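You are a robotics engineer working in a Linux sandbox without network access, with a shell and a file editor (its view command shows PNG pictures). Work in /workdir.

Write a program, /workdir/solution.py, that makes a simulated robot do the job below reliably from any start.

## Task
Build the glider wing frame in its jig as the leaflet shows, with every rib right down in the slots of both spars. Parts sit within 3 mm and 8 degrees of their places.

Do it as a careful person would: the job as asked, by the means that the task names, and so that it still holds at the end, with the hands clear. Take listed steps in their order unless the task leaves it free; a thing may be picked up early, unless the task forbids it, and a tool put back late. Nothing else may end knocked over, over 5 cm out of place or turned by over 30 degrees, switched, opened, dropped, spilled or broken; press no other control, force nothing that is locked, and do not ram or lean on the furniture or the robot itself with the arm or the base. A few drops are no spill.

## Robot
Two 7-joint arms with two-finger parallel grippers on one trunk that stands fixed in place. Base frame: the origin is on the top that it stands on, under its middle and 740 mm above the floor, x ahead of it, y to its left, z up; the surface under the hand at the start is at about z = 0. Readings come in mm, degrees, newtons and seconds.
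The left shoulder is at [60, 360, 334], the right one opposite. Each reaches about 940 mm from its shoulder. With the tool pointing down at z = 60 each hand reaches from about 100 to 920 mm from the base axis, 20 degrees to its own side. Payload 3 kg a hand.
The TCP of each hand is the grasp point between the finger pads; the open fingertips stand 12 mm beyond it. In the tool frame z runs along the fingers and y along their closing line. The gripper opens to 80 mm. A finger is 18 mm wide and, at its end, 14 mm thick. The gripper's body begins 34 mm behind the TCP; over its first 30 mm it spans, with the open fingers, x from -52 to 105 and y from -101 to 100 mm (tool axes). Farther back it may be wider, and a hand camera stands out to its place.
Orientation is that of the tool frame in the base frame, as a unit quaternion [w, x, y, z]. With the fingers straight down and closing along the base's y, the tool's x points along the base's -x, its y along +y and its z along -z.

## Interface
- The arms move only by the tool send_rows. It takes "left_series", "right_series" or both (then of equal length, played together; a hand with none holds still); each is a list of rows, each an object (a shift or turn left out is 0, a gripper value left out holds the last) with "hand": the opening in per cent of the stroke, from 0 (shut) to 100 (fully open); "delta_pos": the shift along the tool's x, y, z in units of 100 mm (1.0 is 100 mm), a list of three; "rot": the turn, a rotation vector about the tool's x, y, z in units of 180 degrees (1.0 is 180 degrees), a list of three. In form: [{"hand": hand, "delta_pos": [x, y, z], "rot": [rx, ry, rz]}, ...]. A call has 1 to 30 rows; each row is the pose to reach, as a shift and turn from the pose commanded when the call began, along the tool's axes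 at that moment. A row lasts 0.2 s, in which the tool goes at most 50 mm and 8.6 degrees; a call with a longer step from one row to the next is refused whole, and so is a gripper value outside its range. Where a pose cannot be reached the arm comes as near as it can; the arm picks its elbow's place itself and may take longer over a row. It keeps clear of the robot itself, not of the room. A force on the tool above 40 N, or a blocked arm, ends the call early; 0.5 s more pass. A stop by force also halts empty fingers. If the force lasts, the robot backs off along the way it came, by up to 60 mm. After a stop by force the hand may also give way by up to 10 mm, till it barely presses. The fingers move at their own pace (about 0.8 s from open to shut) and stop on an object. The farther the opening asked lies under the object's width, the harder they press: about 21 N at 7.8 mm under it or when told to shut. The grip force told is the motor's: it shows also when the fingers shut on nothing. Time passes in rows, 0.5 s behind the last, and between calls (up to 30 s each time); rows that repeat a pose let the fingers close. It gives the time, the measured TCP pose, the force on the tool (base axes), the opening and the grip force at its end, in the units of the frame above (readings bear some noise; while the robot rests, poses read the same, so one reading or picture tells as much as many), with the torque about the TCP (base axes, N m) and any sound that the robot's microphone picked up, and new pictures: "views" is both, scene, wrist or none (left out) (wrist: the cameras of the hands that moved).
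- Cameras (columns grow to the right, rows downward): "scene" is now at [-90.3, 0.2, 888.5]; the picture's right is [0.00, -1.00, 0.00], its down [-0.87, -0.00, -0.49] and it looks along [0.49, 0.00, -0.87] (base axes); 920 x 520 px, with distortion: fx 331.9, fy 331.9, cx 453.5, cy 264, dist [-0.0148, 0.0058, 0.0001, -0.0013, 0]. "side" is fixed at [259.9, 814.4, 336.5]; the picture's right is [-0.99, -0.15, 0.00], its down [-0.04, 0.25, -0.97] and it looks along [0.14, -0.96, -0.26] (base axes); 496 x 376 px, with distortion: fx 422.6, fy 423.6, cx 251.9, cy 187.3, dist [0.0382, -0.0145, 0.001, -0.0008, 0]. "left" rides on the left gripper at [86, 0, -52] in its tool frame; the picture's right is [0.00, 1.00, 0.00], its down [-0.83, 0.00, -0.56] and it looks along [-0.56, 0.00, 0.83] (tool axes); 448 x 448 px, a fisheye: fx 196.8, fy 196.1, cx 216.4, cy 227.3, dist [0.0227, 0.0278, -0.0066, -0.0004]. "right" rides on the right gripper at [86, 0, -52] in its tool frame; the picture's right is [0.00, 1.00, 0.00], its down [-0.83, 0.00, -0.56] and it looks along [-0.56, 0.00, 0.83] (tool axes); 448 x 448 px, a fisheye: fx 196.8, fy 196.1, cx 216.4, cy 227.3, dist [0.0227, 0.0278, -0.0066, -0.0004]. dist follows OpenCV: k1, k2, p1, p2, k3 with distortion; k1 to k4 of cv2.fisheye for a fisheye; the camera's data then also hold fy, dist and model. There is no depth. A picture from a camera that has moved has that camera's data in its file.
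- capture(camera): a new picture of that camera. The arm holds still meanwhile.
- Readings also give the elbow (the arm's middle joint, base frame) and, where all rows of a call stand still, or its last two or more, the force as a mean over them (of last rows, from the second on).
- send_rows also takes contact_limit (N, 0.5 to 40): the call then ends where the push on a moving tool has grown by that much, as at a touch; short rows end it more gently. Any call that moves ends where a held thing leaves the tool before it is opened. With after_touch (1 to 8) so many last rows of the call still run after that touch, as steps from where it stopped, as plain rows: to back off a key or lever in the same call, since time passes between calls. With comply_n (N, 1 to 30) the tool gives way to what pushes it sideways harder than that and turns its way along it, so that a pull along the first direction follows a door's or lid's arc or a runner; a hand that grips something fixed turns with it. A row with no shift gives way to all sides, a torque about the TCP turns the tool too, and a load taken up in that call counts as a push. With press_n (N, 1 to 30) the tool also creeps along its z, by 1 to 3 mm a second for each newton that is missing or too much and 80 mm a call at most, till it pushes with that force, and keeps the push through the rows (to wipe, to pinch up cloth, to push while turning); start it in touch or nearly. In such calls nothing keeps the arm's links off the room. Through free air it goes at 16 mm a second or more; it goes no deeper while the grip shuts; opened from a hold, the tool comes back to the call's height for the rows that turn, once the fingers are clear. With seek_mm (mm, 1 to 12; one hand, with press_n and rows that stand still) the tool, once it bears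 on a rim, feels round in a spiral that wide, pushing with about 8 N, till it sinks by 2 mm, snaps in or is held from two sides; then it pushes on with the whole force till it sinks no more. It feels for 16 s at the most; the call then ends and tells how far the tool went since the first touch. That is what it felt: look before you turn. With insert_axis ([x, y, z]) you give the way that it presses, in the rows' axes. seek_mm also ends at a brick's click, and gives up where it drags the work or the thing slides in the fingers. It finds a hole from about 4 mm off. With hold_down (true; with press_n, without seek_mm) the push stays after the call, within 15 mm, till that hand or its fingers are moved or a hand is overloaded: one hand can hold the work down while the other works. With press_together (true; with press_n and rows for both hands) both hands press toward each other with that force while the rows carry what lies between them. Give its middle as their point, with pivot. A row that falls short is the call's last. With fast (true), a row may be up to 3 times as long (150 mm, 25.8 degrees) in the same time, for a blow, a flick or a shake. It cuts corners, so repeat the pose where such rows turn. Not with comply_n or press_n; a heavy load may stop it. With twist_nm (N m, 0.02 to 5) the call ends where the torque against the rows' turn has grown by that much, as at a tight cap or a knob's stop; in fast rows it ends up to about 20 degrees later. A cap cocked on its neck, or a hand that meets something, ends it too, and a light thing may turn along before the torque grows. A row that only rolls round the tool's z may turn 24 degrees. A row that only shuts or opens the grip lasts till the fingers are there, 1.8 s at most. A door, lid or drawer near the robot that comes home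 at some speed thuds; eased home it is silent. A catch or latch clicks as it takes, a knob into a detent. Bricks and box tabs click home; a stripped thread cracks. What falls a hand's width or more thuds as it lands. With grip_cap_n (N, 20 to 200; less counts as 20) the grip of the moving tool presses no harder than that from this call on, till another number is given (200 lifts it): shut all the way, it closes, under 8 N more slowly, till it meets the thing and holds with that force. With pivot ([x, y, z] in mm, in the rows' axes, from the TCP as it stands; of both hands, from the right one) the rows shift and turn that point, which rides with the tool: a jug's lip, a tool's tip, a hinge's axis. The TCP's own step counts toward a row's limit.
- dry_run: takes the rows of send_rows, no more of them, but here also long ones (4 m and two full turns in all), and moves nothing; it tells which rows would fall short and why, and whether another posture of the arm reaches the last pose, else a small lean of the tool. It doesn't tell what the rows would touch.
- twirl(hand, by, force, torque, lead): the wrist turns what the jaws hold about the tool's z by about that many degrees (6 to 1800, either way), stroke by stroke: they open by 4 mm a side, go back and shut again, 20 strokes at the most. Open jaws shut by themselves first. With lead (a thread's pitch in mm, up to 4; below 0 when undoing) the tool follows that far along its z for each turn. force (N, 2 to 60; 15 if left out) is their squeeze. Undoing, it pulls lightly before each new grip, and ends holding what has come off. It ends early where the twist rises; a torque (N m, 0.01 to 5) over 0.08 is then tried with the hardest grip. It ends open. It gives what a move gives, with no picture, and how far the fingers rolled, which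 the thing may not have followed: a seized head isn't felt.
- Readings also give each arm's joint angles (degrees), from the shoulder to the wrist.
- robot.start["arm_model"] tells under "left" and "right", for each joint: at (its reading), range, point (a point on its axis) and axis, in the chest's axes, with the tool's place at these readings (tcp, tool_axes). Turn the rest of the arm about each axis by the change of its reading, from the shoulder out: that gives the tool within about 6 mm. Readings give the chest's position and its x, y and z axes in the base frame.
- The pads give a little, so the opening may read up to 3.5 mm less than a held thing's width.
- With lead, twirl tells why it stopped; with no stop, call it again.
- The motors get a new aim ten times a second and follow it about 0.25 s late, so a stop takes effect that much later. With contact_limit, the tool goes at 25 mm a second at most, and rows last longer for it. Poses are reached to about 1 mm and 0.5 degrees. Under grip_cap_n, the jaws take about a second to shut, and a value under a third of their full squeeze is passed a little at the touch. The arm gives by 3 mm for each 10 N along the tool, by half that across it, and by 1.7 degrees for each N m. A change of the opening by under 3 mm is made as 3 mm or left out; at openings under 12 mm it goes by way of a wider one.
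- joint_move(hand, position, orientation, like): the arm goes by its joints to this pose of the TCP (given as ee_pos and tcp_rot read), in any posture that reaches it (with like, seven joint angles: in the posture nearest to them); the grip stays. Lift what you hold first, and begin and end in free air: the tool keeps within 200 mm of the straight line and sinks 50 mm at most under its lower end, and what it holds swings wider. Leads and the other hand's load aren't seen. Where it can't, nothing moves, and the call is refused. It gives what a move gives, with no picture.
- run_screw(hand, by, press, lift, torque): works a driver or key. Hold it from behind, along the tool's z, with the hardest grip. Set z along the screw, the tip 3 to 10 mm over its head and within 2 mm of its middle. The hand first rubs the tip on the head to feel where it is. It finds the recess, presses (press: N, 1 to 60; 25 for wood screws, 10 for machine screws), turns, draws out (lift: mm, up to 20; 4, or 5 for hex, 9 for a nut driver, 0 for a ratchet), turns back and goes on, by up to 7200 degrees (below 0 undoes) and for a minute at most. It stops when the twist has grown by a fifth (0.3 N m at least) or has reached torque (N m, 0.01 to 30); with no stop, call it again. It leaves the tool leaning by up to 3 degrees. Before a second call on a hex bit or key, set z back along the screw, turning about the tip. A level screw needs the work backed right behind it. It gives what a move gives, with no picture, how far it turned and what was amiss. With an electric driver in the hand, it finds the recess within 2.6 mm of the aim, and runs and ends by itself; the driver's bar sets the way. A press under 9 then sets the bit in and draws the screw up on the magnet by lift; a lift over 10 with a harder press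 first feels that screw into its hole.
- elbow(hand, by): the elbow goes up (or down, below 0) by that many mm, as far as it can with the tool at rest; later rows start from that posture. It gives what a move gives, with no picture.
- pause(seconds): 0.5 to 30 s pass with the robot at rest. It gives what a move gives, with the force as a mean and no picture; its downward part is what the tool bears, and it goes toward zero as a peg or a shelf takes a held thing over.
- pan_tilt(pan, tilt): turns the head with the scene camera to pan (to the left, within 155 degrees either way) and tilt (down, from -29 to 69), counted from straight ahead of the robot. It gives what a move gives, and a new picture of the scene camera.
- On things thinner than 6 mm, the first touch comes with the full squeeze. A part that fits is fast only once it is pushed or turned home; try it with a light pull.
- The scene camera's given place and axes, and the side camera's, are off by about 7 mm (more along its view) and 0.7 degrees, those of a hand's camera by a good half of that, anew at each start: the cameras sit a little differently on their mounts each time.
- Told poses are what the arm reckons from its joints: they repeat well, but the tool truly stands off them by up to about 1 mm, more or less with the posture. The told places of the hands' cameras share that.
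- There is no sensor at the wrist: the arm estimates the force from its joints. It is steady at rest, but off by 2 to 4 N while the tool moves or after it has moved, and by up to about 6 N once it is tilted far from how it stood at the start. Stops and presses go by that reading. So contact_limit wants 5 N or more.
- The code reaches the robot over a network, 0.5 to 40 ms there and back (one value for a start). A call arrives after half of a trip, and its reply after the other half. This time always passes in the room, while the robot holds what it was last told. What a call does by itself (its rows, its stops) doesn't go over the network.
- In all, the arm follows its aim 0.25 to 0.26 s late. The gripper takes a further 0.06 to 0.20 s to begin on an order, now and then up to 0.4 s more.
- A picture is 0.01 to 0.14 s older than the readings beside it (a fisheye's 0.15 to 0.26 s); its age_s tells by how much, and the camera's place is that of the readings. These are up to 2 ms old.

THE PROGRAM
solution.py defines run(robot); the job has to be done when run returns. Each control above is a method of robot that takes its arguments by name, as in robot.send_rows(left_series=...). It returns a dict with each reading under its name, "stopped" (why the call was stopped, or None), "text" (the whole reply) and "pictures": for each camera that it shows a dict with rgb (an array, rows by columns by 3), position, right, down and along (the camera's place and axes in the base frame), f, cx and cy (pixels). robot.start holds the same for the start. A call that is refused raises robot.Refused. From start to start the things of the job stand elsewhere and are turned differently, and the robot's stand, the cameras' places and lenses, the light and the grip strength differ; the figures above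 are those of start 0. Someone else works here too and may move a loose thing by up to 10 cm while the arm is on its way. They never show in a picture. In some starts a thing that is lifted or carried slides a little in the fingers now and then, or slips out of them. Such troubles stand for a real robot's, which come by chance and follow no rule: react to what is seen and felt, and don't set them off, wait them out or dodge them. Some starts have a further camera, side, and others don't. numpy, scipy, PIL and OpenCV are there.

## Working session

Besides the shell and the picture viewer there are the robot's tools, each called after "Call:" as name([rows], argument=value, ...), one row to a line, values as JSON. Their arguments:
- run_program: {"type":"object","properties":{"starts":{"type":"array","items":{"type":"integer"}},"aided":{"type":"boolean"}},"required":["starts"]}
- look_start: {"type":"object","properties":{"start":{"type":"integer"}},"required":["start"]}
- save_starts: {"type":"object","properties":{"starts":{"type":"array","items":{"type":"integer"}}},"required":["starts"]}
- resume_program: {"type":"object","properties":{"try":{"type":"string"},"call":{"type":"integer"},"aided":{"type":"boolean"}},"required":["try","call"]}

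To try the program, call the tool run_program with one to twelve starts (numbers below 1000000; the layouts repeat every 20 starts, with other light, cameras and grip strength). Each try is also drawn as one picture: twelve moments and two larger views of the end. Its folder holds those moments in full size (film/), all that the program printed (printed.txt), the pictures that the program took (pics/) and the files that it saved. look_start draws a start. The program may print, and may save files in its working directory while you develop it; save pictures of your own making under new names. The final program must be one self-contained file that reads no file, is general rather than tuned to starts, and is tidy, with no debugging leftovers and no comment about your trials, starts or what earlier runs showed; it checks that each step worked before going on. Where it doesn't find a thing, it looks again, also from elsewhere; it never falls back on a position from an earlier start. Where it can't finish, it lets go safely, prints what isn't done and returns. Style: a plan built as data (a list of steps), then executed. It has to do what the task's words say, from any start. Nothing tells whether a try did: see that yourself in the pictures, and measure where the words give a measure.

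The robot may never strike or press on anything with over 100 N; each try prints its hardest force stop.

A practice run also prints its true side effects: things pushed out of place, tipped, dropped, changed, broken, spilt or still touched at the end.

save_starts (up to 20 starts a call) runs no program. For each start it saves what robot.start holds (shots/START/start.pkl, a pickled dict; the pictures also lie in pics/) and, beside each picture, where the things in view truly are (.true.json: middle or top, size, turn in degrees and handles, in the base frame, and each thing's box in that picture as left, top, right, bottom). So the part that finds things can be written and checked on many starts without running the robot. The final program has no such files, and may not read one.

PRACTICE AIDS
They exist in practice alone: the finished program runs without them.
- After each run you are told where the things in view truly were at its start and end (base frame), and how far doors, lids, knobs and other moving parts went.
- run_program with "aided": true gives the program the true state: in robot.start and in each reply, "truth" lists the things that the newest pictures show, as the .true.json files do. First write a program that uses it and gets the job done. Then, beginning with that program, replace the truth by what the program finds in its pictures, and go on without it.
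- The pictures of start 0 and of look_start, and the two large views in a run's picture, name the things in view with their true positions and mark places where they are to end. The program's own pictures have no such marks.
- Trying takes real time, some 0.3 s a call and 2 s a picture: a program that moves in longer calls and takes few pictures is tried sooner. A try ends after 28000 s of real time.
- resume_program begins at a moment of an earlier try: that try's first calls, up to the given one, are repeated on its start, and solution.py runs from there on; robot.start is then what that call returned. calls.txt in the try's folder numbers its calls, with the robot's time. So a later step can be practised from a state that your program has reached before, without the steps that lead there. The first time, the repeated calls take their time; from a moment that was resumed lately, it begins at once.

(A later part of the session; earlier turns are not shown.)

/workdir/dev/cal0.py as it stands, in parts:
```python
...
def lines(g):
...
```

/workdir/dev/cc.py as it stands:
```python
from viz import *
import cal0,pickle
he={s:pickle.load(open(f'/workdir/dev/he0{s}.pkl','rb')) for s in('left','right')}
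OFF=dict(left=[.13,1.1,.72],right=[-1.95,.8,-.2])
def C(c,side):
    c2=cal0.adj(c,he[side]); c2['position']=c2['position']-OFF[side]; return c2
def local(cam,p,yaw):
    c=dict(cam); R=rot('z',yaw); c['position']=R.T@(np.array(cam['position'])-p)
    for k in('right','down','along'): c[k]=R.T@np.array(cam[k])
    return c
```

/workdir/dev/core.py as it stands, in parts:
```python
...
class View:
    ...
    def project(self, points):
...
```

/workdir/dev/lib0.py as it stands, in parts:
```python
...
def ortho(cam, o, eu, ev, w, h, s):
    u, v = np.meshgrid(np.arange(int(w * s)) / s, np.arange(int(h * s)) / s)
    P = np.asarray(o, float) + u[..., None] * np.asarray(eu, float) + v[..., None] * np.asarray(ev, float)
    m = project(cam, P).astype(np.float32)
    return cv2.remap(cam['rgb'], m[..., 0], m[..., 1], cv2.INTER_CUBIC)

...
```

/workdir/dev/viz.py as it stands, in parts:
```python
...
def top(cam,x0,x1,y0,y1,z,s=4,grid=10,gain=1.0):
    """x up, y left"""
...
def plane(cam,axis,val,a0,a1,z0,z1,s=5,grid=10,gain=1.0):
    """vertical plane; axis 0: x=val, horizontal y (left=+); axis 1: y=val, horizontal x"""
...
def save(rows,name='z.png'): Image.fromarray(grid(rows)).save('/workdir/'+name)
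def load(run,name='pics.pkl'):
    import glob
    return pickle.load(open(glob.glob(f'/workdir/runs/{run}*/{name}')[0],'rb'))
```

View /workdir/z.png

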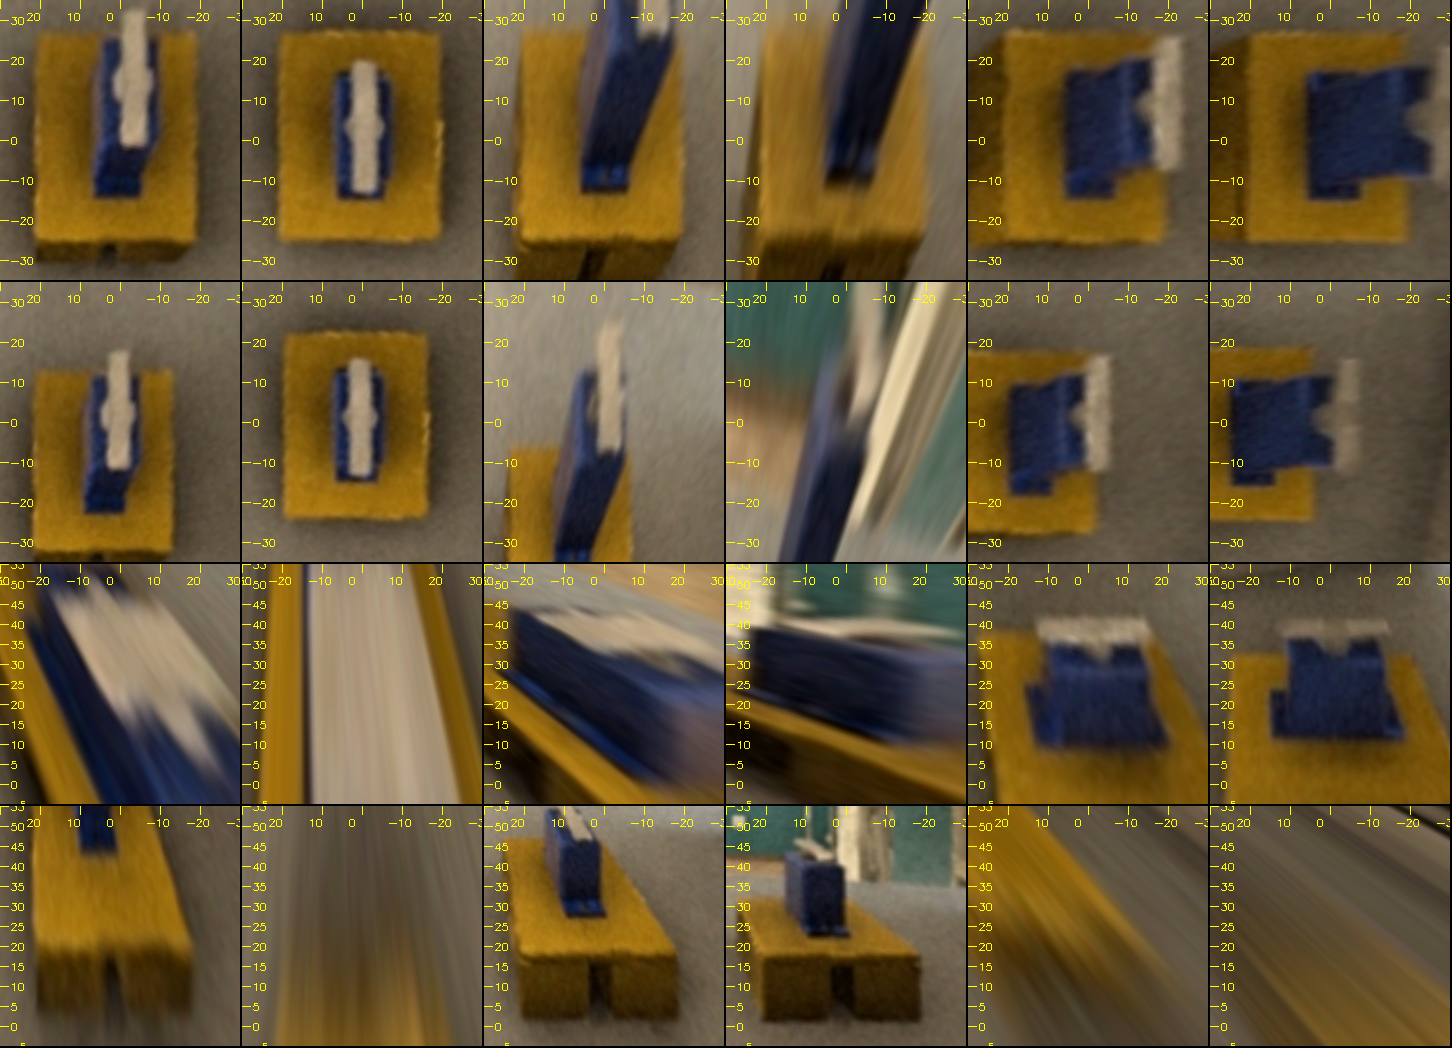

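```bash
mkdir -p /workdir/src && cd /workdir/src && cat > a_geometry.py <<'E'
import itertools
from dataclasses import dataclass, field

import cv2
import numpy as np
from scipy.ndimage import gaussian_filter1d
from scipy.optimize import least_squares
from scipy.spatial.transform import Rotation

# ---------------------------------------------------------------- geometry (mm, degrees)

X, Y, Z = np.eye(3)


def turn(axis, degrees):
    return Rotation.from_rotvec(np.radians(degrees) * np.asarray(axis, float)).as_matrix()


def unit(v):
    return v / (np.linalg.norm(v, axis=-1, keepdims=True) + 1e-12)


def ramp(value, low, high):
    return np.clip((value - low) / (high - low), 0, 1)


class Pose:
    """A rigid motion: first the turn R, then the shift p."""

    def __init__(self, p=(0, 0, 0), R=np.eye(3)):
        self.p, self.R = np.array(p, float), np.array(R, float)

    def __call__(self, points):
        return np.asarray(points, float) @ self.R.T + self.p

    def __mul__(self, other):
        return Pose(self(other.p), self.R @ other.R)

    def inv(self):
        return Pose(-self.R.T @ self.p, self.R.T)

    def shifted(self, by):
        return Pose(self.p + by, self.R)

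    def nudged(self, step):
        """Moved along and about its own axes: three shifts, three turns."""
        return self * Pose(step[:3], Rotation.from_rotvec(np.radians(step[3:6])).as_matrix())

    def to(self, other):
        """The step for nudged() that leads to the other pose."""
        d = self.inv() * other
        return np.r_[d.p, np.degrees(Rotation.from_matrix(d.R).as_rotvec())]

    def off(self, other):
        """Distance and angle to the other pose."""
        return np.linalg.norm(self.to(other).reshape(2, 3), axis=1)

    @property
    def yaw(self):
        return float(np.degrees(np.arctan2(self.R[1, 0], self.R[0, 0])))


class Prism:
    """An outline in the x-z plane (counter-clockwise), drawn out along y from y0 to y1."""

    def __init__(self, outline, y0, y1):
        self.outline = np.array(outline, float)
        self.low = np.insert(self.outline.min(0), 1, y0)
        self.high = np.insert(self.outline.max(0), 1, y1)
        self.mask = np.zeros(np.ceil((self.high - self.low)[::-2] * 4 + 9).astype(int), np.uint8)
        cv2.fillPoly(self.mask, [np.round((self.outline - self.low[::2] + 1) * 64).astype(np.int32)], 1, shift=4)
        self.mask = cv2.erode(self.mask, np.ones((3, 3), np.uint8))

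    def blocks(self, start, end):
        """Which of the sight lines from the points start to the point end pass through it."""
        way = np.where(np.abs(end - start) < 1e-6, 1e-6, end - start)
        a, b = (self.low + 0.2 - start) / way, (self.high - 0.2 - start) / way
        enter, leave = np.minimum(a, b).max(1).clip(0), np.maximum(a, b).min(1).clip(None, 1)
        hit = enter < leave
        if hit.any():
            t = enter[hit, None] + (leave - enter)[hit, None] * np.linspace(0, 1, 24)
            inside = start[hit, None] + way[hit, None] * t[..., None]
            cell = np.round((inside - self.low + 1) * 4).astype(int)
            hit[hit] = self.mask[cell[..., 2], cell[..., 0]].any(1)
        return hit

    def edges(self, spacing):
        """Points on the edges, each with the edge's direction and the normals of its two faces."""
        corners = np.insert(self.outline, 1, 0, axis=1)
        sides = np.roll(corners, -1, 0) - corners
        normals = np.cross(Y, unit(sides))
        y0, y1 = self.low[1], self.high[1]
        rows = []
        for corner, side, normal, before in zip(corners, sides, normals, np.roll(normals, 1, 0)):
            n = int(round(np.linalg.norm(side) / spacing))
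            for t in (np.arange(n) + 0.5) / max(n, 1):
                rows += [(corner + t * side + y * Y, unit(side), normal, s * Y) for y, s in ((y0, -1), (y1, 1))]
            n = max(3, int(round((y1 - y0) / spacing)))
            rows += [(corner + y * Y, Y, normal, before) for y in np.linspace(y0, y1, n + 2)[1:-1]]
        return np.array(rows)


def box(x0, x1, y0, y1, z0, z1):
    return Prism([(x0, z0), (x1, z0), (x1, z1), (x0, z1)], y0, y1)


class Shape:
    """A body made of prisms, with points along its edges."""

    def __init__(self, *prisms, spacing=2.5):
        self.prisms = prisms
        edges = np.concatenate([prism.edges(spacing) for prism in prisms])
        self.points, self.along, self.face_a, self.face_b = edges.transpose(1, 0, 2)


def hidden(points, eye, bodies):
    """Which points are hidden from the eye by the bodies, a list of (shape, pose)."""
    out = np.zeros(len(points), bool)
    for shape, pose in bodies:
        back = pose.inv()
        for prism in shape.prisms:
            out |= prism.blocks(back(points), back(eye))
    return out


E
cat > /workdir/dev/colstat.py <<'E'
import sys,pickle,json; sys.path.insert(0,'/workdir/dev')
from viz import *
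import cal0
from scipy.optimize import least_squares
np.set_printoptions(suppress=True,precision=2,linewidth=170)
out={}
for i in range(20):
    s=pickle.load(open(f'/workdir/shots/{i}/start.pkl','rb')); cam=s['pictures']['scene']
    Y=-105 if i in(2,8,14) else -55
    lin=(cam['rgb']/255.)**2.2
    def S(P):
        m=project(cam,P).astype(np.float32); return cv2.remap(lin.astype(np.float32),m[None,:,0],m[None,:,1],cv2.INTER_LINEAR)[0]
    g=np.array([62,-150,-90,-30,30,90,150.]); P,N,K=cal0.lines(g); P=P+[255,Y,9]
    best=max(((dx,dy) for dx in np.arange(-25,25.) for dy in np.arange(-25,25.)),key=lambda d:(S(P+[d[0],d[1],0])-.5*S(P+N*5+[d[0],d[1],0])-.5*S(P-N*5+[d[0],d[1],0]))[:,0].mean())
    d=np.array([*best,0])
    tab=np.median(S(np.array([[x,y+Y,0] for x in range(200,700,20) for y in range(-380,380,20) if abs(y)>215])+d),0)
    def line(a,b,n,test):
        c=[S(np.linspace(a,b,30)+d+np.array(n)*o).mean(0)/tab for o in np.arange(-5,5.1,1)]
        return max(c,key=test)
    r={}
    r['green']=np.median(S(np.array([[x,y+Y,9] for x in range(200,400,7) for y in range(-180,180,7)])+d),0)/tab
    r['orange']=line([300,Y+300,37],[420,Y+300,28],[0,1,0],lambda c:c[0]/c[2]); r['orangeR']=line([300,Y-345,37],[420,Y-345,28],[0,1,0],lambda c:c[0]/c[2])
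    r['blue']=line([300,Y+345,33],[400,Y+345,25],[0,1,0],lambda c:c[2]/c[0])
    r['white']=line([300,Y+255,35],[400,Y+255,28],[0,1,0],lambda c:c[2]); r['whiteR']=line([300,Y-255,35],[400,Y-255,28],[0,1,0],lambda c:c[2])
    r['main']=line([521,Y-160,29],[521,Y+160,29],[1,0,0],lambda c:c[0]); r['rear']=line([485,Y-100,22],[485,Y+100,22],[1,0,0],lambda c:c[0]/c[2])
    if i not in(1,11,12): r['tube']=line([449,Y-100,17],[449,Y+100,17],[1,0,0],lambda c:-c[1])
    r['rim']=line([183,Y-150,9],[183,Y+150,9],[1,0,0],lambda c:c[0]/c[2])
    r['balsa']=np.median(S(np.array([[x,y+Y,60] for x in range(320,680,7) for y in range(440,510,7)])+d),0)/tab
    r['film']=np.median(S(np.array([[x,y+Y,60] for x in range(320,680,7) for y in range(-470,-430,7)])+d),0)/tab
    for k,v in r.items(): out.setdefault(k,[]).append(v)
    out.setdefault('tab',[]).append(tab); out.setdefault('d',[]).append(d+30)
for k,v in out.items():
    v=np.array(v); m=v.mean(1); n=v/m[:,None]
    print(k.ljust(8),'tint',np.median(n,0),'sd',n.std(0),'bright',np.percentile(m,[0,50,100]))
print(np.array(out['d'])[:,:2].T-30)
E
python /workdir/dev/colstat.py
```

```text
green    tint [0.7  1.25 1.05] sd [0.02 0.01 0.01] bright [0.4 0.5 1. ]
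orange   tint [2.41 0.51 0.09] sd [0.09 0.05 0.04] bright [0.14 0.33 0.98]
orangeR  tint [2.48 0.47 0.05] sd [0.16 0.08 0.08] bright [0.18 0.32 0.85]
blue     tint [0.19 0.65 2.16] sd [0.05 0.04 0.08] bright [0.09 0.18 0.62]
white    tint [0.98 0.99 1.03] sd [0.03 0.01 0.03] bright [1.65 2.35 4.5 ]
whiteR   tint [0.98 0.99 1.02] sd [0.02 0.02 0.02] bright [1.85 2.3  2.71]
main     tint [1.27 1.01 0.72] sd [0.08 0.02 0.07] bright [0.29 0.85 2.07]
rear     tint [1.93 0.78 0.28] sd [0.13 0.05 0.08] bright [0.03 0.06 0.27]
tube     tint [1.09 1.01 0.89] sd [0.07 0.03 0.06] bright [0.02 0.04 0.09]
rim      tint [1.47 0.98 0.55] sd [0.05 0.02 0.04] bright [0.28 0.43 0.58]
balsa    tint [1.12 1.02 0.85] sd [0.09 0.03 0.11] bright [1.32 2.89 4.35]
film     tint [0.97 1.   1.02] sd [0.04 0.02 0.04] bright [0.85 1.87 2.74]
tab      tint [1.19 1.03 0.77] sd [0.1  0.03 0.07] bright [0.03 0.14 0.22]
d        tint [1.05 1.02 0.96] sd [0.24 0.21 0.12] bright [25.33 31.33 42.  ]
[[ -8. -13.  -4.   6.  -6.  -6.  24.  24. -14.   1.  12.   1.  -7.   9.  12.  14.   1.   3.   6.   8.]
 [ 11.   6.  10.  -8.   5.  -1.  12.   3.   1. -15.   0.   9.   6.   4.   2.   2.   4.  -5.  14. -13.]]
```

```bash
cd /workdir/dev && python - <<'E'
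from cc import *
P=load('028')
def sheet(cam,x0,yc,s=1.6,g=1.3):
    im=ortho(cam,np.array([x0,yc+240,0])+330*np.array([.5,0,.866]),(0,-1,0),(-.5,0,-.866),480,370,s)
    im=np.clip(im*g,0,255).astype(np.uint8)
    for a in range(-20,331,20): cv2.putText(im,str(a),(0,int((330-a)*s)+4),0,.35,(255,0,0),1)
    for a in range(-220,221,40): cv2.putText(im,str(a),(int((240-a)*s)-10,10),0,.35,(255,0,0),1)
    return im
a=sheet(P['scene'],553-8,-71+11)
b=sheet(C(P['h0'],'left'),553,-71,g=1)
c=top(C(P['lf0'],'right'),520,770,-330,-200,3,3,20,1.4); d=plane(C(P['lf3'],'right'),1,-281,520,770,-10,200,3,20,1.4)
save([[a,b],[c,d]])
E
```

```text
(no output)
```

View /workdir/z.png

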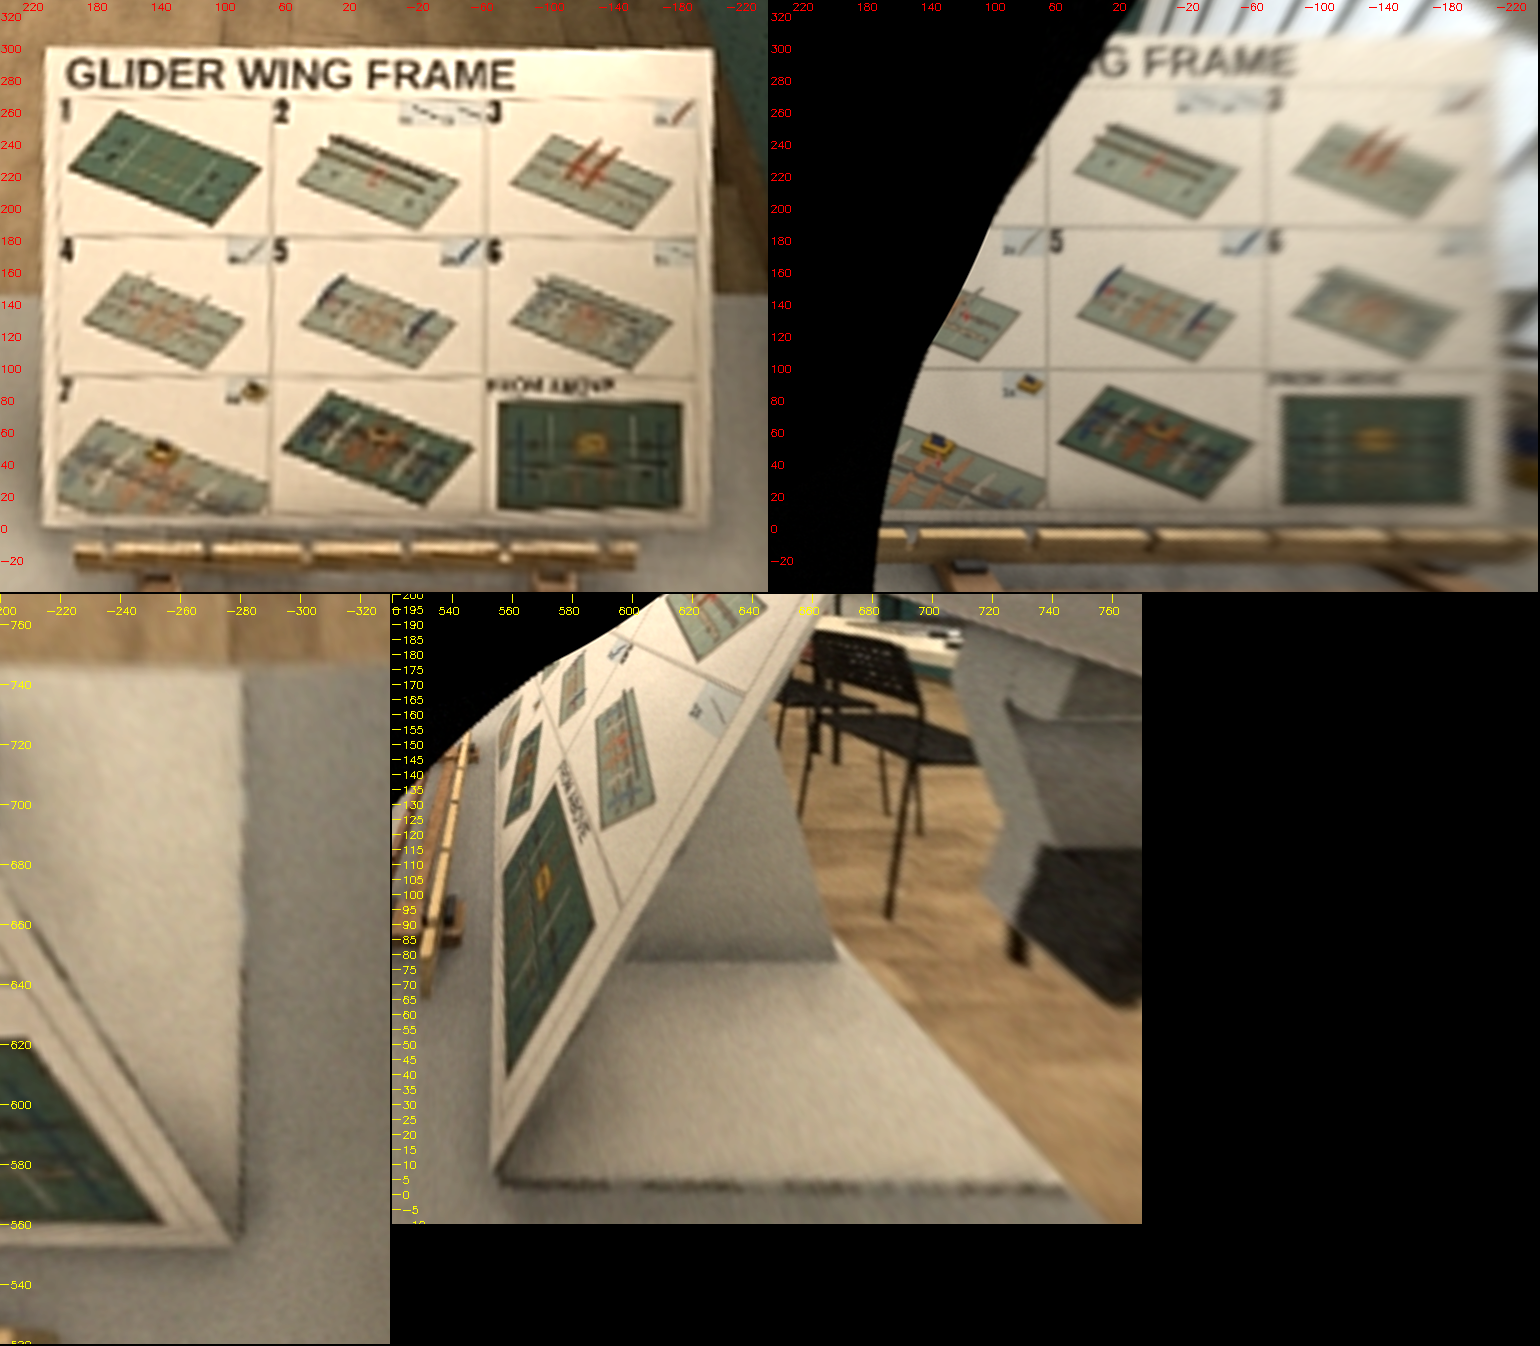

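```bash
cd /workdir/src && cat > b_vision.py <<'E'
# ---------------------------------------------------------------- vision


@dataclass(frozen=True)
class Paint:
    """A colour: its tint under white light, and its brightness against the surroundings."""
    tint: tuple
    leeway: float
    darkest: float = 0.0
    brightest: float = 99.0


class View:
    """A picture in linear light, with its lens and the camera's pose (axes: right, down, along)."""

    def __init__(self, picture):
        self.pose = Pose(picture['position'], np.c_[picture['right'], picture['down'], picture['along']])
        self.focal = np.array([picture['f'], picture.get('fy', picture['f'])])
        self.centre = np.array([picture['cx'], picture['cy']])
        self.dist = np.asarray(picture['dist'], float)
        self.fisheye = picture.get('model') == 'fisheye'
        self.rgb = np.asarray(picture['rgb'], np.uint8)
        self.light = cv2.GaussianBlur((self.rgb.astype(np.float32) / 255) ** 2.2, (0, 0), 0.7) + 5e-4
        self.covers = []

    def project(self, points):
        x, y, z = np.moveaxis(self.pose.inv()(points), -1, 0)
        k = self.dist
        if self.fisheye:
            r = np.hypot(x, y) + 1e-9
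            t = np.minimum(np.arctan2(r, z), 1.6)
            s = t * (1 + t**2 * (k[0] + t**2 * (k[1] + t**2 * (k[2] + t**2 * k[3])))) / r
            u, v = x * s, y * s
        else:
            x, y = (np.clip(c / np.maximum(z, 1.0), -2, 2) for c in (x, y))
            r2 = x * x + y * y
            s = 1 + r2 * (k[0] + r2 * (k[1] + r2 * k[4]))
            u = x * s + 2 * k[2] * x * y + k[3] * (r2 + 2 * x * x)
            v = y * s + k[2] * (r2 + 2 * y * y) + 2 * k[3] * x * y
        return np.stack([u, v], -1) * self.focal + self.centre

    def inside(self, pixels):
        height, width = self.rgb.shape[:2]
        ok = (pixels > 3).all(-1) & (pixels < (width - 4, height - 4)).all(-1)
        return ok & (np.linalg.norm(pixels - self.centre, axis=-1) < (1.1 if self.fisheye else 2) * self.focal[0])

    def shows(self, points, bodies):
        """Which points are in the picture and hidden neither by the hand nor by the bodies."""
        ok = self.inside(self.project(points))
        ok[ok] = ~hidden(points[ok], self.pose.p, self.covers + bodies)
        return ok

    def read(self, pixels, image):
        """The image's values at these pixels, in the pixels' shape."""
        flat = pixels.reshape(-1, 2).astype(np.float32)
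        grid = np.resize(flat, (len(flat) // 1024 + 1, 1024, 2))
        values = cv2.remap(image, grid, None, cv2.INTER_LINEAR, borderMode=cv2.BORDER_REPLICATE)
        return values.reshape(grid.shape[0] * 1024, -1)[:len(flat)].reshape(pixels.shape[:-1] + image.shape[2:])

    def likeness(self, paint):
        """An image, 0 to 1, of how much each pixel looks like the paint; with None, like an edge."""
        level = self.light.mean(2)
        if paint is None:
            slope = np.hypot(*np.gradient(np.log(cv2.GaussianBlur(level, (0, 0), 0.7) + 0.003)))
            return ramp(slope, 0.02, 0.08).astype(np.float32)
        tint = self.light / level[..., None]
        greyish = (np.ptp(tint, axis=2) < 0.8) & (tint[..., 1] < 1.1) & (level > 0.01) & (level < 0.8)
        tint = tint / np.median(tint[greyish], axis=0)
        tint = tint / tint.mean(2, keepdims=True) - 1
        wanted = np.array(paint.tint) - 1
        strength = np.clip(tint @ wanted / (wanted @ wanted + 1e-6), 0.65, 1.5)
        miss = np.linalg.norm(tint - strength[..., None] * wanted, axis=2)
        window = 2 * int(40 * self.focal[0] / max(self.pose.p[2] * 1.2, 100)) + 1
        around = cv2.medianBlur((255 * level.clip(0, 1) ** (1 / 2.2)).astype(np.uint8), window)
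        contrast = level / ((around / 255) ** 2.2 + 1e-3)
        lit = ramp(contrast, 0.7 * paint.darkest, paint.darkest + 1e-3) * ramp(-contrast, -1.8 * paint.brightest, -paint.brightest)
        return (lit * np.exp(-((miss / paint.leeway) ** 2))).astype(np.float32)


def sweep(views, paint, probes, centre, span, cell, yaws, lifts=(0,)):
    """Slides a pattern of probes (x, y, z, weight) over the table, within span of the centre.

    Returns the peaks, best first, as (score, pose).
    """
    images = [view.likeness(paint) for view in views]
    n, margin = int(span / cell), int(np.hypot(*probes[:, :2].T).max() / cell) + 2
    ticks = cell * np.arange(-n - margin, n + margin + 1)
    ground = np.stack(np.meshgrid(centre[0] + ticks, centre[1] + ticks, [0.0], indexing='ij'), -1)[:, :, 0]
    layers = {}

    def layer(z):
        if z not in layers:
            pixels = [view.project(ground + z * Z) for view in views]
            inside = [view.inside(p) for view, p in zip(views, pixels)]
            total = sum(view.read(p, image) * ok for view, p, image, ok in zip(views, pixels, images, inside))
            layers[z] = (total / np.maximum(sum(inside), 1)).astype(np.float32)
        return layers[z]

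    poses = list(itertools.product(lifts, yaws))
    best, which = np.full((2 * n + 1,) * 2, -9, np.float32), np.zeros((2 * n + 1,) * 2, int)
    for number, (lift, yaw) in enumerate(poses):
        score = np.zeros_like(best)
        cells = np.round(probes[:, :3] @ turn(Z, yaw).T[:, :2] / cell).astype(int) + margin
        for (i, j), (z, weight) in zip(cells, probes[:, 2:]):
            score = cv2.scaleAdd(layer(cell * round((z + lift) / cell))[i:i + 2 * n + 1, j:j + 2 * n + 1], weight, score)
        which[score > best] = number
        best = np.maximum(best, score)
    peaks = np.argwhere((best == cv2.dilate(best, np.ones((9, 9), np.uint8))) & (best > 0.1))
    found = []
    for i, j in sorted(peaks, key=lambda ij: -best[tuple(ij)])[:60]:
        lift, yaw = poses[which[i, j]]
        found.append((float(best[i, j]), Pose(ground[i + margin, j + margin] + lift * Z, turn(Z, yaw))))
    return found


def image_normals(view, points, along):
    pixels = view.project(points)
    tangent = unit(view.project(points + 0.2 * along) - pixels)
    return pixels, np.stack([-tangent[..., 1], tangent[..., 0]], -1)


def summit(values, steps, best):
    """Where each row of values peaks, to a fraction of a step, given the index best of its top."""
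    left, top, right = (values[np.arange(len(best)), best + i] for i in (-1, 0, 1))
    return steps[best] + 0.5 * (steps[1] - steps[0]) * ((left - right) / (left - 2 * top + right - 1e-9)).clip(-1, 1), top


def profiles(view, pixels, normals, steps):
    """The light along each normal, scaled so that its differences count about as grey levels do."""
    light = view.read(pixels[:, None] + normals[:, None] * steps[:, None], view.light)
    return 116 * light / (light.mean((1, 2), keepdims=True) + 0.004) ** 0.55


def find_edges(view, pixels, normals, reach):
    """Offset (px) and strength of the best colour edge along each normal."""
    steps = np.arange(-reach - 1.0, reach + 1.01, 0.5)
    light = profiles(view, pixels, normals, steps)
    slope, steps = np.linalg.norm(light[:, 2:] - light[:, :-2], axis=2), steps[1:-1]
    mid = slope[:, 1:-1]
    merit = ((mid >= slope[:, :-2]) & (mid >= slope[:, 2:])) * np.sqrt(mid) * np.exp(-0.5 * (steps[1:-1] / reach) ** 2)
    offset, strength = summit(slope, steps, merit.argmax(1) + 1)
    return offset, strength * merit.any(1)


def find_lines(view, pixels, normals, reach):
    """Offset (px) and strength of the clearest thin line along each normal."""
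    steps = np.arange(-reach - 4.0, reach + 4.01, 0.5)
    beside = normals[:, ::-1] * (1, -1)
    light = gaussian_filter1d(np.mean([profiles(view, pixels + s * beside, normals, steps) for s in (-1, 0, 1)], 0), 2, axis=1)
    mid = light[:, 7:-7]
    ridge = np.sqrt(((mid - light[:, :-14]) * (mid - light[:, 14:])).sum(2).clip(0))
    return summit(ridge, steps[7:-7], ridge[:, 1:-1].argmax(1) + 1)


def seen_edges(shape, pose, view, others):
    """Indices of the edge points that the view shows, and which of them lie on the silhouette."""
    sight = unit(pose.inv()(view.pose.p) - shape.points)
    a, b = (sight * shape.face_a).sum(1), (sight * shape.face_b).sum(1)
    rim = (a > 0) != (b > 0)
    crease = (np.minimum(a, b) > 0.2) & ((shape.face_a * shape.face_b).sum(1) < 0.6)
    index = np.flatnonzero((rim | crease) & (np.abs((sight * shape.along).sum(1)) < 0.97))
    index = index[view.shows(pose(shape.points[index] + 0.4 * sight[index]), [(shape, pose)] + others)]
    return index, rim[index]


def refine(shape, pose, views, others, freedom, reaches=(3, 2, 2, 1.5, 1.5)):
    """Fits the shape's edges to the views. freedom: how far each of the six steps may be off.

    Returns the pose and, for each view, the share of the silhouette that lies on edges of the picture.
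    """
    first, freedom = pose, np.maximum(np.asarray(freedom, float), 1e-3)
    for reach in reaches:
        found = []
        for number, view in enumerate(views):
            index, rim = seen_edges(shape, pose, view, others)
            points = shape.points[index]
            pixels, normals = image_normals(view, pose(points), shape.along[index] @ pose.R.T)
            slope = [((view.project(pose.nudged(0.01 * e)(points)) - pixels) * normals).sum(1) / 0.01 for e in np.eye(6)]
            found.append((np.stack(slope, 1), *find_edges(view, pixels, normals, reach), np.where(rim, number, -1)))
        slope, offset, strength, rim_of = map(np.concatenate, zip(*found))
        step, drift = np.zeros(6), first.to(pose)
        for _ in range(4):
            miss = offset - slope @ step
            weight = ramp(strength, 2, 10) / (1 + (miss / (0.25 * reach)) ** 2) ** 2
            step = np.linalg.solve((slope.T * weight) @ slope + np.diag(freedom**-2), (slope.T * weight) @ offset - drift / freedom**2)
        pose = pose.nudged(step)
    matched = (np.abs(miss) < 0.8) & (strength > 3)
    return pose, np.array([matched[rim_of == n].sum() / max((rim_of == n).sum(), 20) for n in range(len(views))])


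def fit_lines(lines, pose, views, others, freedom, camera_freedom, reaches):
    """Fits printed lines (points, directions) to the views, and with them the camera's seat on its mount.

    The views' poses are corrected. Returns the pose and the share of the lines that was found.
    """
    leeway = np.maximum(np.r_[freedom, camera_freedom], 1e-3)
    told = [view.pose for view in views]

    def settle(steps):
        for view, at in zip(views, told):
            view.pose = at.nudged(steps[6:])
        return pose.nudged(steps[:6])

    def misses(steps):
        at = settle(steps)
        return np.concatenate([((view.project(at(points)) - pixels) * normals).sum(1) * weight
                               for view, (points, pixels, normals, weight) in zip(views, found)] + [0.2 * steps / leeway])

    steps = np.zeros(12)
    for reach in reaches:
        at, found = settle(steps), []
        for view in views:
            points, along = (a[view.shows(at(lines[0]), others)] for a in lines)
            pixels, normals = image_normals(view, at(points), along @ at.R.T)
            offset, strength = find_lines(view, pixels, normals, reach)
            found.append((points, pixels + offset[:, None] * normals, normals, ramp(strength, 1, 4)))
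        steps = least_squares(misses, steps, x_scale=leeway, loss='cauchy', f_scale=reach / 6, max_nfev=25).x
    matched = (np.abs(misses(steps)[:-12]) < 0.8) & (np.concatenate([f[3] for f in found]) > 0.5)
    return settle(steps), matched.sum() / max(len(matched), 50)


E
cat > c_kit.py <<'E'
# ---------------------------------------------------------------- the kit, as measured

ORANGE = Paint((2.45, 0.49, 0.07), 0.35, darkest=0.25)
WHITE = Paint((1.0, 1.0, 1.0), 0.25, darkest=1.7)
BLUE = Paint((0.19, 0.65, 2.16), 0.4)
YELLOW = Paint((1.85, 1.1, 0.05), 0.25)
GREEN = Paint((0.7, 1.25, 1.05), 0.14)
LIGHT_WOOD = Paint((1.45, 1.02, 0.53), 0.2, darkest=0.8)
DARK_WOOD = Paint((1.95, 0.75, 0.3), 0.35, brightest=0.6)
BLACK = Paint((1.0, 1.0, 1.0), 0.45, brightest=0.35)

# The jig's frame: the origin is on the board, in the middle of the main spar's line; x points to the rear spar.
BOARD_HEIGHT = 9.0
REAR_AT, TUBE_AT, TUBE_SEAT = 62.0, 22.0, 19.0
STATIONS = {30: 200, 90: 180, 150: 160}


def slot(at, width, mouth, floor):
    """Outline of a slot with a chamfered mouth, as met when going round the part."""
    s = np.sign(floor - mouth)
    side = [(width / 2 + 0.8, mouth), (width / 2, mouth + 1.2 * s), (width / 2, floor)]
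    return [(at - s * a, b) for a, b in side] + [(at + s * a, b) for a, b in side[::-1]]


def spar_shape(height):
    slots = [p for at in (150, 90, 30, -30, -90, -150) for p in slot(at, 6.8, height, height / 2)]
    return Shape(Prism([(-170, 0), (170, 0), (170, height)] + slots + [(-170, height)], -2.5, 2.5))


def rib_top(x, chord, height):
    """Height of a rib's upper edge at x behind its main notch."""
    s = np.clip(x / chord + 0.3, 0, 1)
    nose = 0.3 + 0.7 * np.sqrt(np.clip(1 - (1 - s / 0.3) ** 2, 0, 1))
    tail = 0.03 + 9.7 * (0.2969 * s**0.5 - 0.126 * s - 0.3516 * s**2 + 0.2843 * s**3 - 0.1015 * s**4)
    return height * np.where(s < 0.3, nose, tail) + np.interp(s, (0, 0.07, 0.25, 0.43, 0.8, 1), (-0.15, -0.4, 0, -0.25, 0, 0.4))


def rib_shape(chord, height):
    s = np.array([0, .004, .012, .025, .05, .08, .12, .17, .23, .3, .37, .45, .55, .65, .75, .85, .93, 1])
    x = (s - 0.3) * chord
    under = [(a, 0.3 * height * (1 - np.sqrt(1 - (1 - b / 0.17) ** 2))) for a, b in zip(x, s) if 0 < b < 0.18]
    top = [(a, rib_top(a, chord, height)) for a in x[::-1] if abs(a - TUBE_AT) > 7]
    notch = slot(TUBE_AT, 8.8, rib_top(TUBE_AT, chord, height), TUBE_SEAT)
    top = [p for p in top if p[0] > TUBE_AT] + notch + [p for p in top if p[0] < TUBE_AT]
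    return Shape(Prism(under + slot(0, 5.8, 0, 10.3) + slot(REAR_AT, 5.8, 0, 7.3) + [(x[-1], 0)] + top, -3, 3))


def strokes(*ends):
    """Points and directions along printed lines, each given by its two ends."""
    rows = [(p, unit(np.subtract(b, a))) for a, b in ends for p in np.linspace(a, b, int(np.linalg.norm(np.subtract(b, a)) / 5) + 1)]
    return np.array(rows).transpose(1, 0, 2)


def pattern(yes, no):
    """Probes for sweep(): places that have the paint, and places that have not."""
    return np.array([(*p, 1 / len(yes)) for p in yes] + [(*p, -1 / len(no)) for p in no])


def rectangle(x0, x1, y0, y1, z, step=20):
    xs, ys = (np.arange(a + step / 2, b, step) for a, b in ((x0, x1), (y0, y1)))
    return [(x, y, z) for x in xs for y in (y0, y1)] + [(x, y, z) for x in (x0, x1) for y in ys]


def top_pattern(shape, attitude):
    """Probes along the top of a part that lies in this attitude, beside it and beyond its ends."""
    points = attitude(shape.points)
    points = points[points[:, 2] < 18] if len(shape.prisms) > 1 else points
    first, last = points[:, 0].min(), points[:, 0].max()
    yes, flanks = [], []
    for x in np.linspace(first + 4, last - 4, 14):
        cut = points[np.abs(points[:, 0] - x) < 4]
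        y0, y1, z = cut[:, 1].min(), cut[:, 1].max(), cut[:, 2].max()
        yes += [(x, y0 + share * (y1 - y0), z) for share in (0.2, 0.8)]
        flanks += [(x, y0 - 7, z), (x, y1 + 7, z)]
    ends = [(x + s * d, y, z) for s, row in ((-1, yes[:2]), (1, yes[-2:])) for x, y, z in row for d in (11, 15, 19, 23)]
    return pattern(yes, flanks[::2][::2] + flanks[1::2][::2] + ends) * np.where(np.arange(len(yes) + 30)[:, None] < len(yes), 1, (1, 1, 1, 0.8))


JIG_SHAPE = Shape(box(-74, 159, -195, 195, -BOARD_HEIGHT, 0), spacing=100)
JIG_PATTERN = pattern(rectangle(-60, 145, -180, 180, 0, 40) + rectangle(-20, 105, -120, 120, 0, 60), rectangle(-82, 167, -203, 203, 0, 40))
JIG_LINES = strokes(*[((a, s * y, 0), (b, s * y, 0)) for y, chord in STATIONS.items() for s in (-1, 1)
                      for a, b in ((5 - 0.3 * chord, -8), (8, 54), (70, 0.7 * chord - 5))],
                    *[((x, a, 0), (x, b, 0)) for x in (0, REAR_AT) for a, b in ((-82, -38), (-22, 22), (38, 82))])

# The leaflet's frame: the origin is on the table, under the middle of the sheet's foot; x points away from the reader.
SHEET = Pose((0, 0, 6), turn(Y, -60))
LEAFLET_SHAPE = Shape(Prism([(0, 0), (193, 0), (193, 4), (8, 4), (153, 263), (149, 265), (0, 6)], -210, 210), spacing=100)
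LEAFLET_PATTERN = pattern(SHEET([(u + du, v + dv, 0) for u in (46, 130, 222) for v in (-134, 0, 134) for du, dv in ((0, 0), (8, 25), (-8, -25))]),
                          SHEET([(u, v, 0) for u in (92, 180, 268) for v in (-134, 0, 134)] + [(u, v, 0) for u in (70, 150, 240) for v in (-205, -67, 67, 205)]))
LEAFLET_LINES = strokes(*[SHEET([(u, -195, 0), (u, 195, 0)]) for u in (92, 180, 268)], *[SHEET([(95, v, 0), (265, v, 0)]) for v in (-200, -67, 67, 200)])

CARTON_SHAPE = Shape(box(-200, 200, -55, 55, 0, 60), spacing=100)
CARTON_PATTERN = pattern(rectangle(-200, 200, -55, 55, 60, 14), rectangle(-214, 214, -69, 69, 0, 28))


E
cat > /workdir/dev/mk.py <<'E'
import glob,sys
def src(upto='z'):
    return ''.join(open(f).read() for f in sorted(glob.glob('/workdir/src/?_*.py')) if f.split('/')[-1][0]<=upto)
if __name__=='__main__':
    s=src()
    if len(sys.argv)>1: s+='\n\n'+''.join(open('/workdir/dev/'+f).read() for f in sys.argv[1:])
    open('/workdir/solution.py','w').write(s.rstrip('\n')+'\n'); print(len(s.split('\n')),'lines')
E
cat > /workdir/dev/t_find.py <<'E'
import sys,pickle,json,time,mk
exec(mk.src('c'))
np.set_printoptions(suppress=True,precision=2,linewidth=200)
KINDS=dict(tube=(BLACK,Shape(box(-170,170,-4,4,0,8))),main=(LIGHT_WOOD,spar_shape(20)),rear=(DARK_WOOD,spar_shape(14)),orange=(ORANGE,rib_shape(200,31)),white=(WHITE,rib_shape(180,29)),blue=(BLUE,rib_shape(160,27)),saddle=(YELLOW,Shape(box(-26,26,-20,20,0,17),box(-11,11,-6,6,17,35))))
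for i in map(int,sys.argv[1:]):
    s=pickle.load(open(f'/workdir/shots/{i}/start.pkl','rb')); v=View(s['pictures']['scene']); t=time.time()
    T={t['name']:t for t in json.load(open(f'/workdir/shots/{i}/pics/000_scene.true.json'))['things']}; Y0=T['main spar']['centre'][1]
    pk=sweep([v],GREEN,JIG_PATTERN,(450,0),450,5,range(0,180,3),(9,))
    c=pk[0][1]; fits=[fit_lines(JIG_LINES,p,[v],[],(8,8,0,0,0,3),[0]*6,(4,2,2)) for p in (c,c*Pose((85,0,0),turn(Z,180)))]
    jig,sh=max(fits,key=lambda f:f[1])
    _,sh2=fit_lines(JIG_LINES,Pose((255,Y0,9)),[v],[],[0]*6,[0]*6,(2,)) if 0 else (0,0)
    v.pose=Pose((255,Y0,9))*jig.inv()*v.pose
    _,sh2=fit_lines(JIG_LINES,Pose((255,Y0,9)),[v],[],[0]*6,[7,7,10,.5,.5,.5],(2,2))
    print(i,'jig %.2f'%pk[0][0],jig.p,round(jig.yaw,1),np.array([f[1] for f in fits]+[sh2]),'%.1fs'%(time.time()-t))
    pk=sweep([v],GREEN,LEAFLET_PATTERN,(550,0),300,6,range(-60,61,3)); lf,sh=fit_lines(LEAFLET_LINES,pk[0][1],[v],[],(10,10,0,0,0,3),[0]*6,(5,3,2))
    tr=np.array(T['leaflet']['centre'])-[96.5,0,133]
    print('  leaflet %.2f %.2f'%(pk[0][0],pk[1][0]),pk[0][1].p-tr,lf.p-tr,round(lf.yaw-T['leaflet']['yaw']-90,1),'%.2f'%sh,'%.1fs'%(time.time()-t))
    pk=sweep([v],None,CARTON_PATTERN,(450,Y0),560,4,range(0,180,2))
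    print('  cartons',[('%.2f'%a,int(b.p[0]),int(b.p[1]-Y0),int(b.yaw)) for a,b in pk[:6]],'%.1fs'%(time.time()-t))
    for k,(paint,shape) in KINDS.items():
        pk=sweep([v],paint,top_pattern(shape,Pose()),(450,Y0),430,3,np.arange(0,360 if k in('orange','white','blue') else 180,1.5),(8 if k!='saddle' else 0,))
        print('  ',k,' '.join('%.2f(%d,%d,%d)'%(a,b.p[0],b.p[1]-Y0,b.yaw) for a,b in pk[:5]),'%.1fs'%(time.time()-t))
E
cd /workdir/dev && python t_find.py 0 10 19 9
```

```text
0 jig 0.63 [246.32 -30.23   9.  ] 0.4 [0.38 0.29 0.39] 0.2s
  leaflet 0.43 0.41 [-296.5    5.     0. ] [-292.03    3.93    0.  ] -3.4 0.16 0.4s
  cartons [('0.61', 454, 500, 0), ('0.59', 486, 500, 0), ('0.54', 522, 500, 0), ('0.52', 354, -20, 89), ('0.52', 426, 500, 0), ('0.52', 554, 500, 0)] 0.6s
   tube 0.73(447,-12,89) 0.55(447,39,89) 0.49(447,87,89) 0.49(444,-60,88) 0.47(444,-87,88) 0.8s
   main 0.70(519,-12,89) 0.64(456,429,1) 0.64(789,414,135) 0.63(831,360,49) 0.63(792,384,64) 1.1s
   rear 0.63(480,-15,89) 0.46(513,-21,89) 0.45(513,0,89) 0.43(480,36,91) 0.43(435,-345,0) 1.3s
   orange 0.79(333,-351,-1) 0.78(333,282,1) 0.75(420,279,177) 0.75(399,282,178) 0.71(399,-351,-178) 1.7s
   white 0.84(396,237,177) 0.82(342,240,-1) 0.74(345,-267,1) 0.71(393,-264,-177) 0.69(408,-261,-174) 2.2s
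   blue 0.86(333,327,1) 0.86(330,-306,-3) 0.79(390,324,177) 0.78(387,-306,-177) 0.78(402,-303,-174) 2.6s
   saddle 0.78(597,-345,166) 0.68(813,-324,3) 0.66(759,-306,172) 0.47(507,105,92) 0.37(504,-12,81) 2.8s
10 jig 0.65 [266.17 -43.29   9.  ] -0.1 [0.32 0.17 0.31] 0.2s
  leaflet 0.46 0.41 [-282.5  -36.     0. ] [-280.18  -34.98   -0.  ] 40.9 0.14 0.4s
  cartons [('0.54', 222, -24, 89), ('0.52', 338, 412, 82), ('0.48', 222, 8, 89), ('0.47', 318, -520, 114), ('0.45', 458, 140, 89), ('0.45', 222, 32, 89)] 0.6s
   tube 0.84(450,-12,89) 0.63(450,36,89) 0.56(450,-60,88) 0.53(876,357,72) 0.51(450,-84,88) 0.9s
   main 0.82(528,-9,89) 0.62(528,-51,89) 0.60(270,171,0) 0.60(321,171,0) 0.60(246,171,0) 1.1s
   rear 0.70(486,-24,89) 0.56(522,-3,89) 0.54(522,-18,89) 0.54(486,27,89) 0.47(486,-57,89) 1.3s
   orange 0.88(330,-342,-3) 0.87(333,276,3) 0.84(417,276,178) 0.83(402,276,178) 0.81(399,-342,-178) 1.8s
   white 0.92(333,234,3) 0.89(333,-258,-3) 0.82(399,-258,-177) 0.81(411,234,178) 0.81(396,234,178) 2.3s
   blue 0.93(333,321,3) 0.93(330,-300,-3) 0.86(390,321,178) 0.86(387,-300,-178) 0.18(216,-339,21) 2.8s
   saddle 0.94(678,-270,150) 0.54(513,90,75) 0.49(516,117,100) 0.47(513,-114,105) 0.43(780,-315,165) 3.0s
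19 jig 0.71 [263.79 -68.46   9.  ] 0.5 [1.   0.98 1.  ] 0.2s
  leaflet 0.43 0.40 [-300.5  -92.     0. ] [-297.33  -92.05    0.  ] 40.0 0.16 0.4s
  cartons [('0.52', 466, 432, 176), ('0.51', 354, -16, 89), ('0.51', 494, 432, 176), ('0.46', 414, 436, 178), ('0.46', 354, 40, 89), ('0.44', 226, -20, 92)] 0.7s
   tube 0.89(447,0,89) 0.59(447,51,89) 0.55(735,-402,96) 0.53(498,402,0) 0.53(735,-369,102) 0.9s
   main 0.76(522,0,89) 0.69(177,27,89) 0.62(879,408,15) 0.62(177,78,88) 0.61(177,51,89) 1.1s
   rear 0.70(483,0,89) 0.66(483,-21,89) 0.50(483,-69,88) 0.48(483,75,91) 0.41(483,96,91) 1.3s
   orange 0.78(330,294,1) 0.77(399,294,177) 0.76(333,-342,-1) 0.70(399,-339,-178) 0.67(423,-336,-175) 1.8s
   white 0.73(327,252,1) 0.72(402,252,177) 0.72(345,255,-1) 0.71(531,21,-82) 0.70(333,-255,1) 2.3s
   blue 0.86(333,-297,-1) 0.85(330,339,3) 0.78(378,339,177) 0.77(402,-291,-174) 0.77(384,-294,-177) 2.7s
   saddle 0.80(612,-174,1) 0.57(507,105,79) 0.51(507,42,78) 0.51(507,-12,79) 0.50(507,-93,100) 3.0s
9 jig 0.56 [256.16 -69.63   9.  ] -0.4 [1.   0.89 1.  ] 0.2s
  leaflet 0.36 0.32 [-294.5  -17.     0. ] [-289.86  -12.59   -0.  ] -4.0 0.22 0.4s
  cartons [('0.50', 354, -16, 89), ('0.49', 338, 424, 86), ('0.48', 226, -20, 89), ('0.45', 354, 28, 92), ('0.45', 454, 436, 0), ('0.45', 318, -436, 89)] 0.6s
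   tube 0.73(447,0,89) 0.48(447,72,89) 0.48(450,45,91) 0.46(447,-51,89) 0.45(873,372,178) 0.9s
   main 0.71(471,414,0) 0.70(525,3,91) 0.65(444,414,0) 0.62(177,27,89) 0.61(795,399,64) 1.1s
   rear 0.71(483,0,89) 0.57(480,39,89) 0.54(480,-39,91) 0.50(480,63,89) 0.44(297,294,0) 1.3s
   orange 0.86(330,297,1) 0.86(333,-342,-1) 0.85(402,297,178) 0.76(417,-336,-175) 0.76(402,-339,-177) 1.8s
   white 0.85(333,255,1) 0.81(396,252,177) 0.76(336,-255,-1) 0.73(393,-252,-177) 0.55(354,363,3) 2.3s
   blue 0.89(333,342,1) 0.88(333,-297,-1) 0.81(399,339,175) 0.81(387,-294,-177) 0.81(402,-294,-175) 2.7s
   saddle 0.80(597,-333,159) 0.62(762,-291,79) 0.57(864,-309,59) 0.55(507,99,75) 0.53(837,-309,69) 2.9s
```

```bash
cd /workdir/dev && python - <<'E'
from cc import *
p=load('005'); p4=load('004'); P=load('028')
c=C(P['rack2'],'right'); d=C(p4['jigM'],'left')
save([[top(c,370,430,-265,-195,9,7,5,1.2),top(d,170,430,-270,160,9,2,10,1.2)],[top(C(P['rack1'],'right'),240,330,-265,-160,9,5,5,1.2),top(C(p4['jigR'],'left'),170,270,-265,-160,9,5,5,1.2)]])
E
```

```text
(no output)
```

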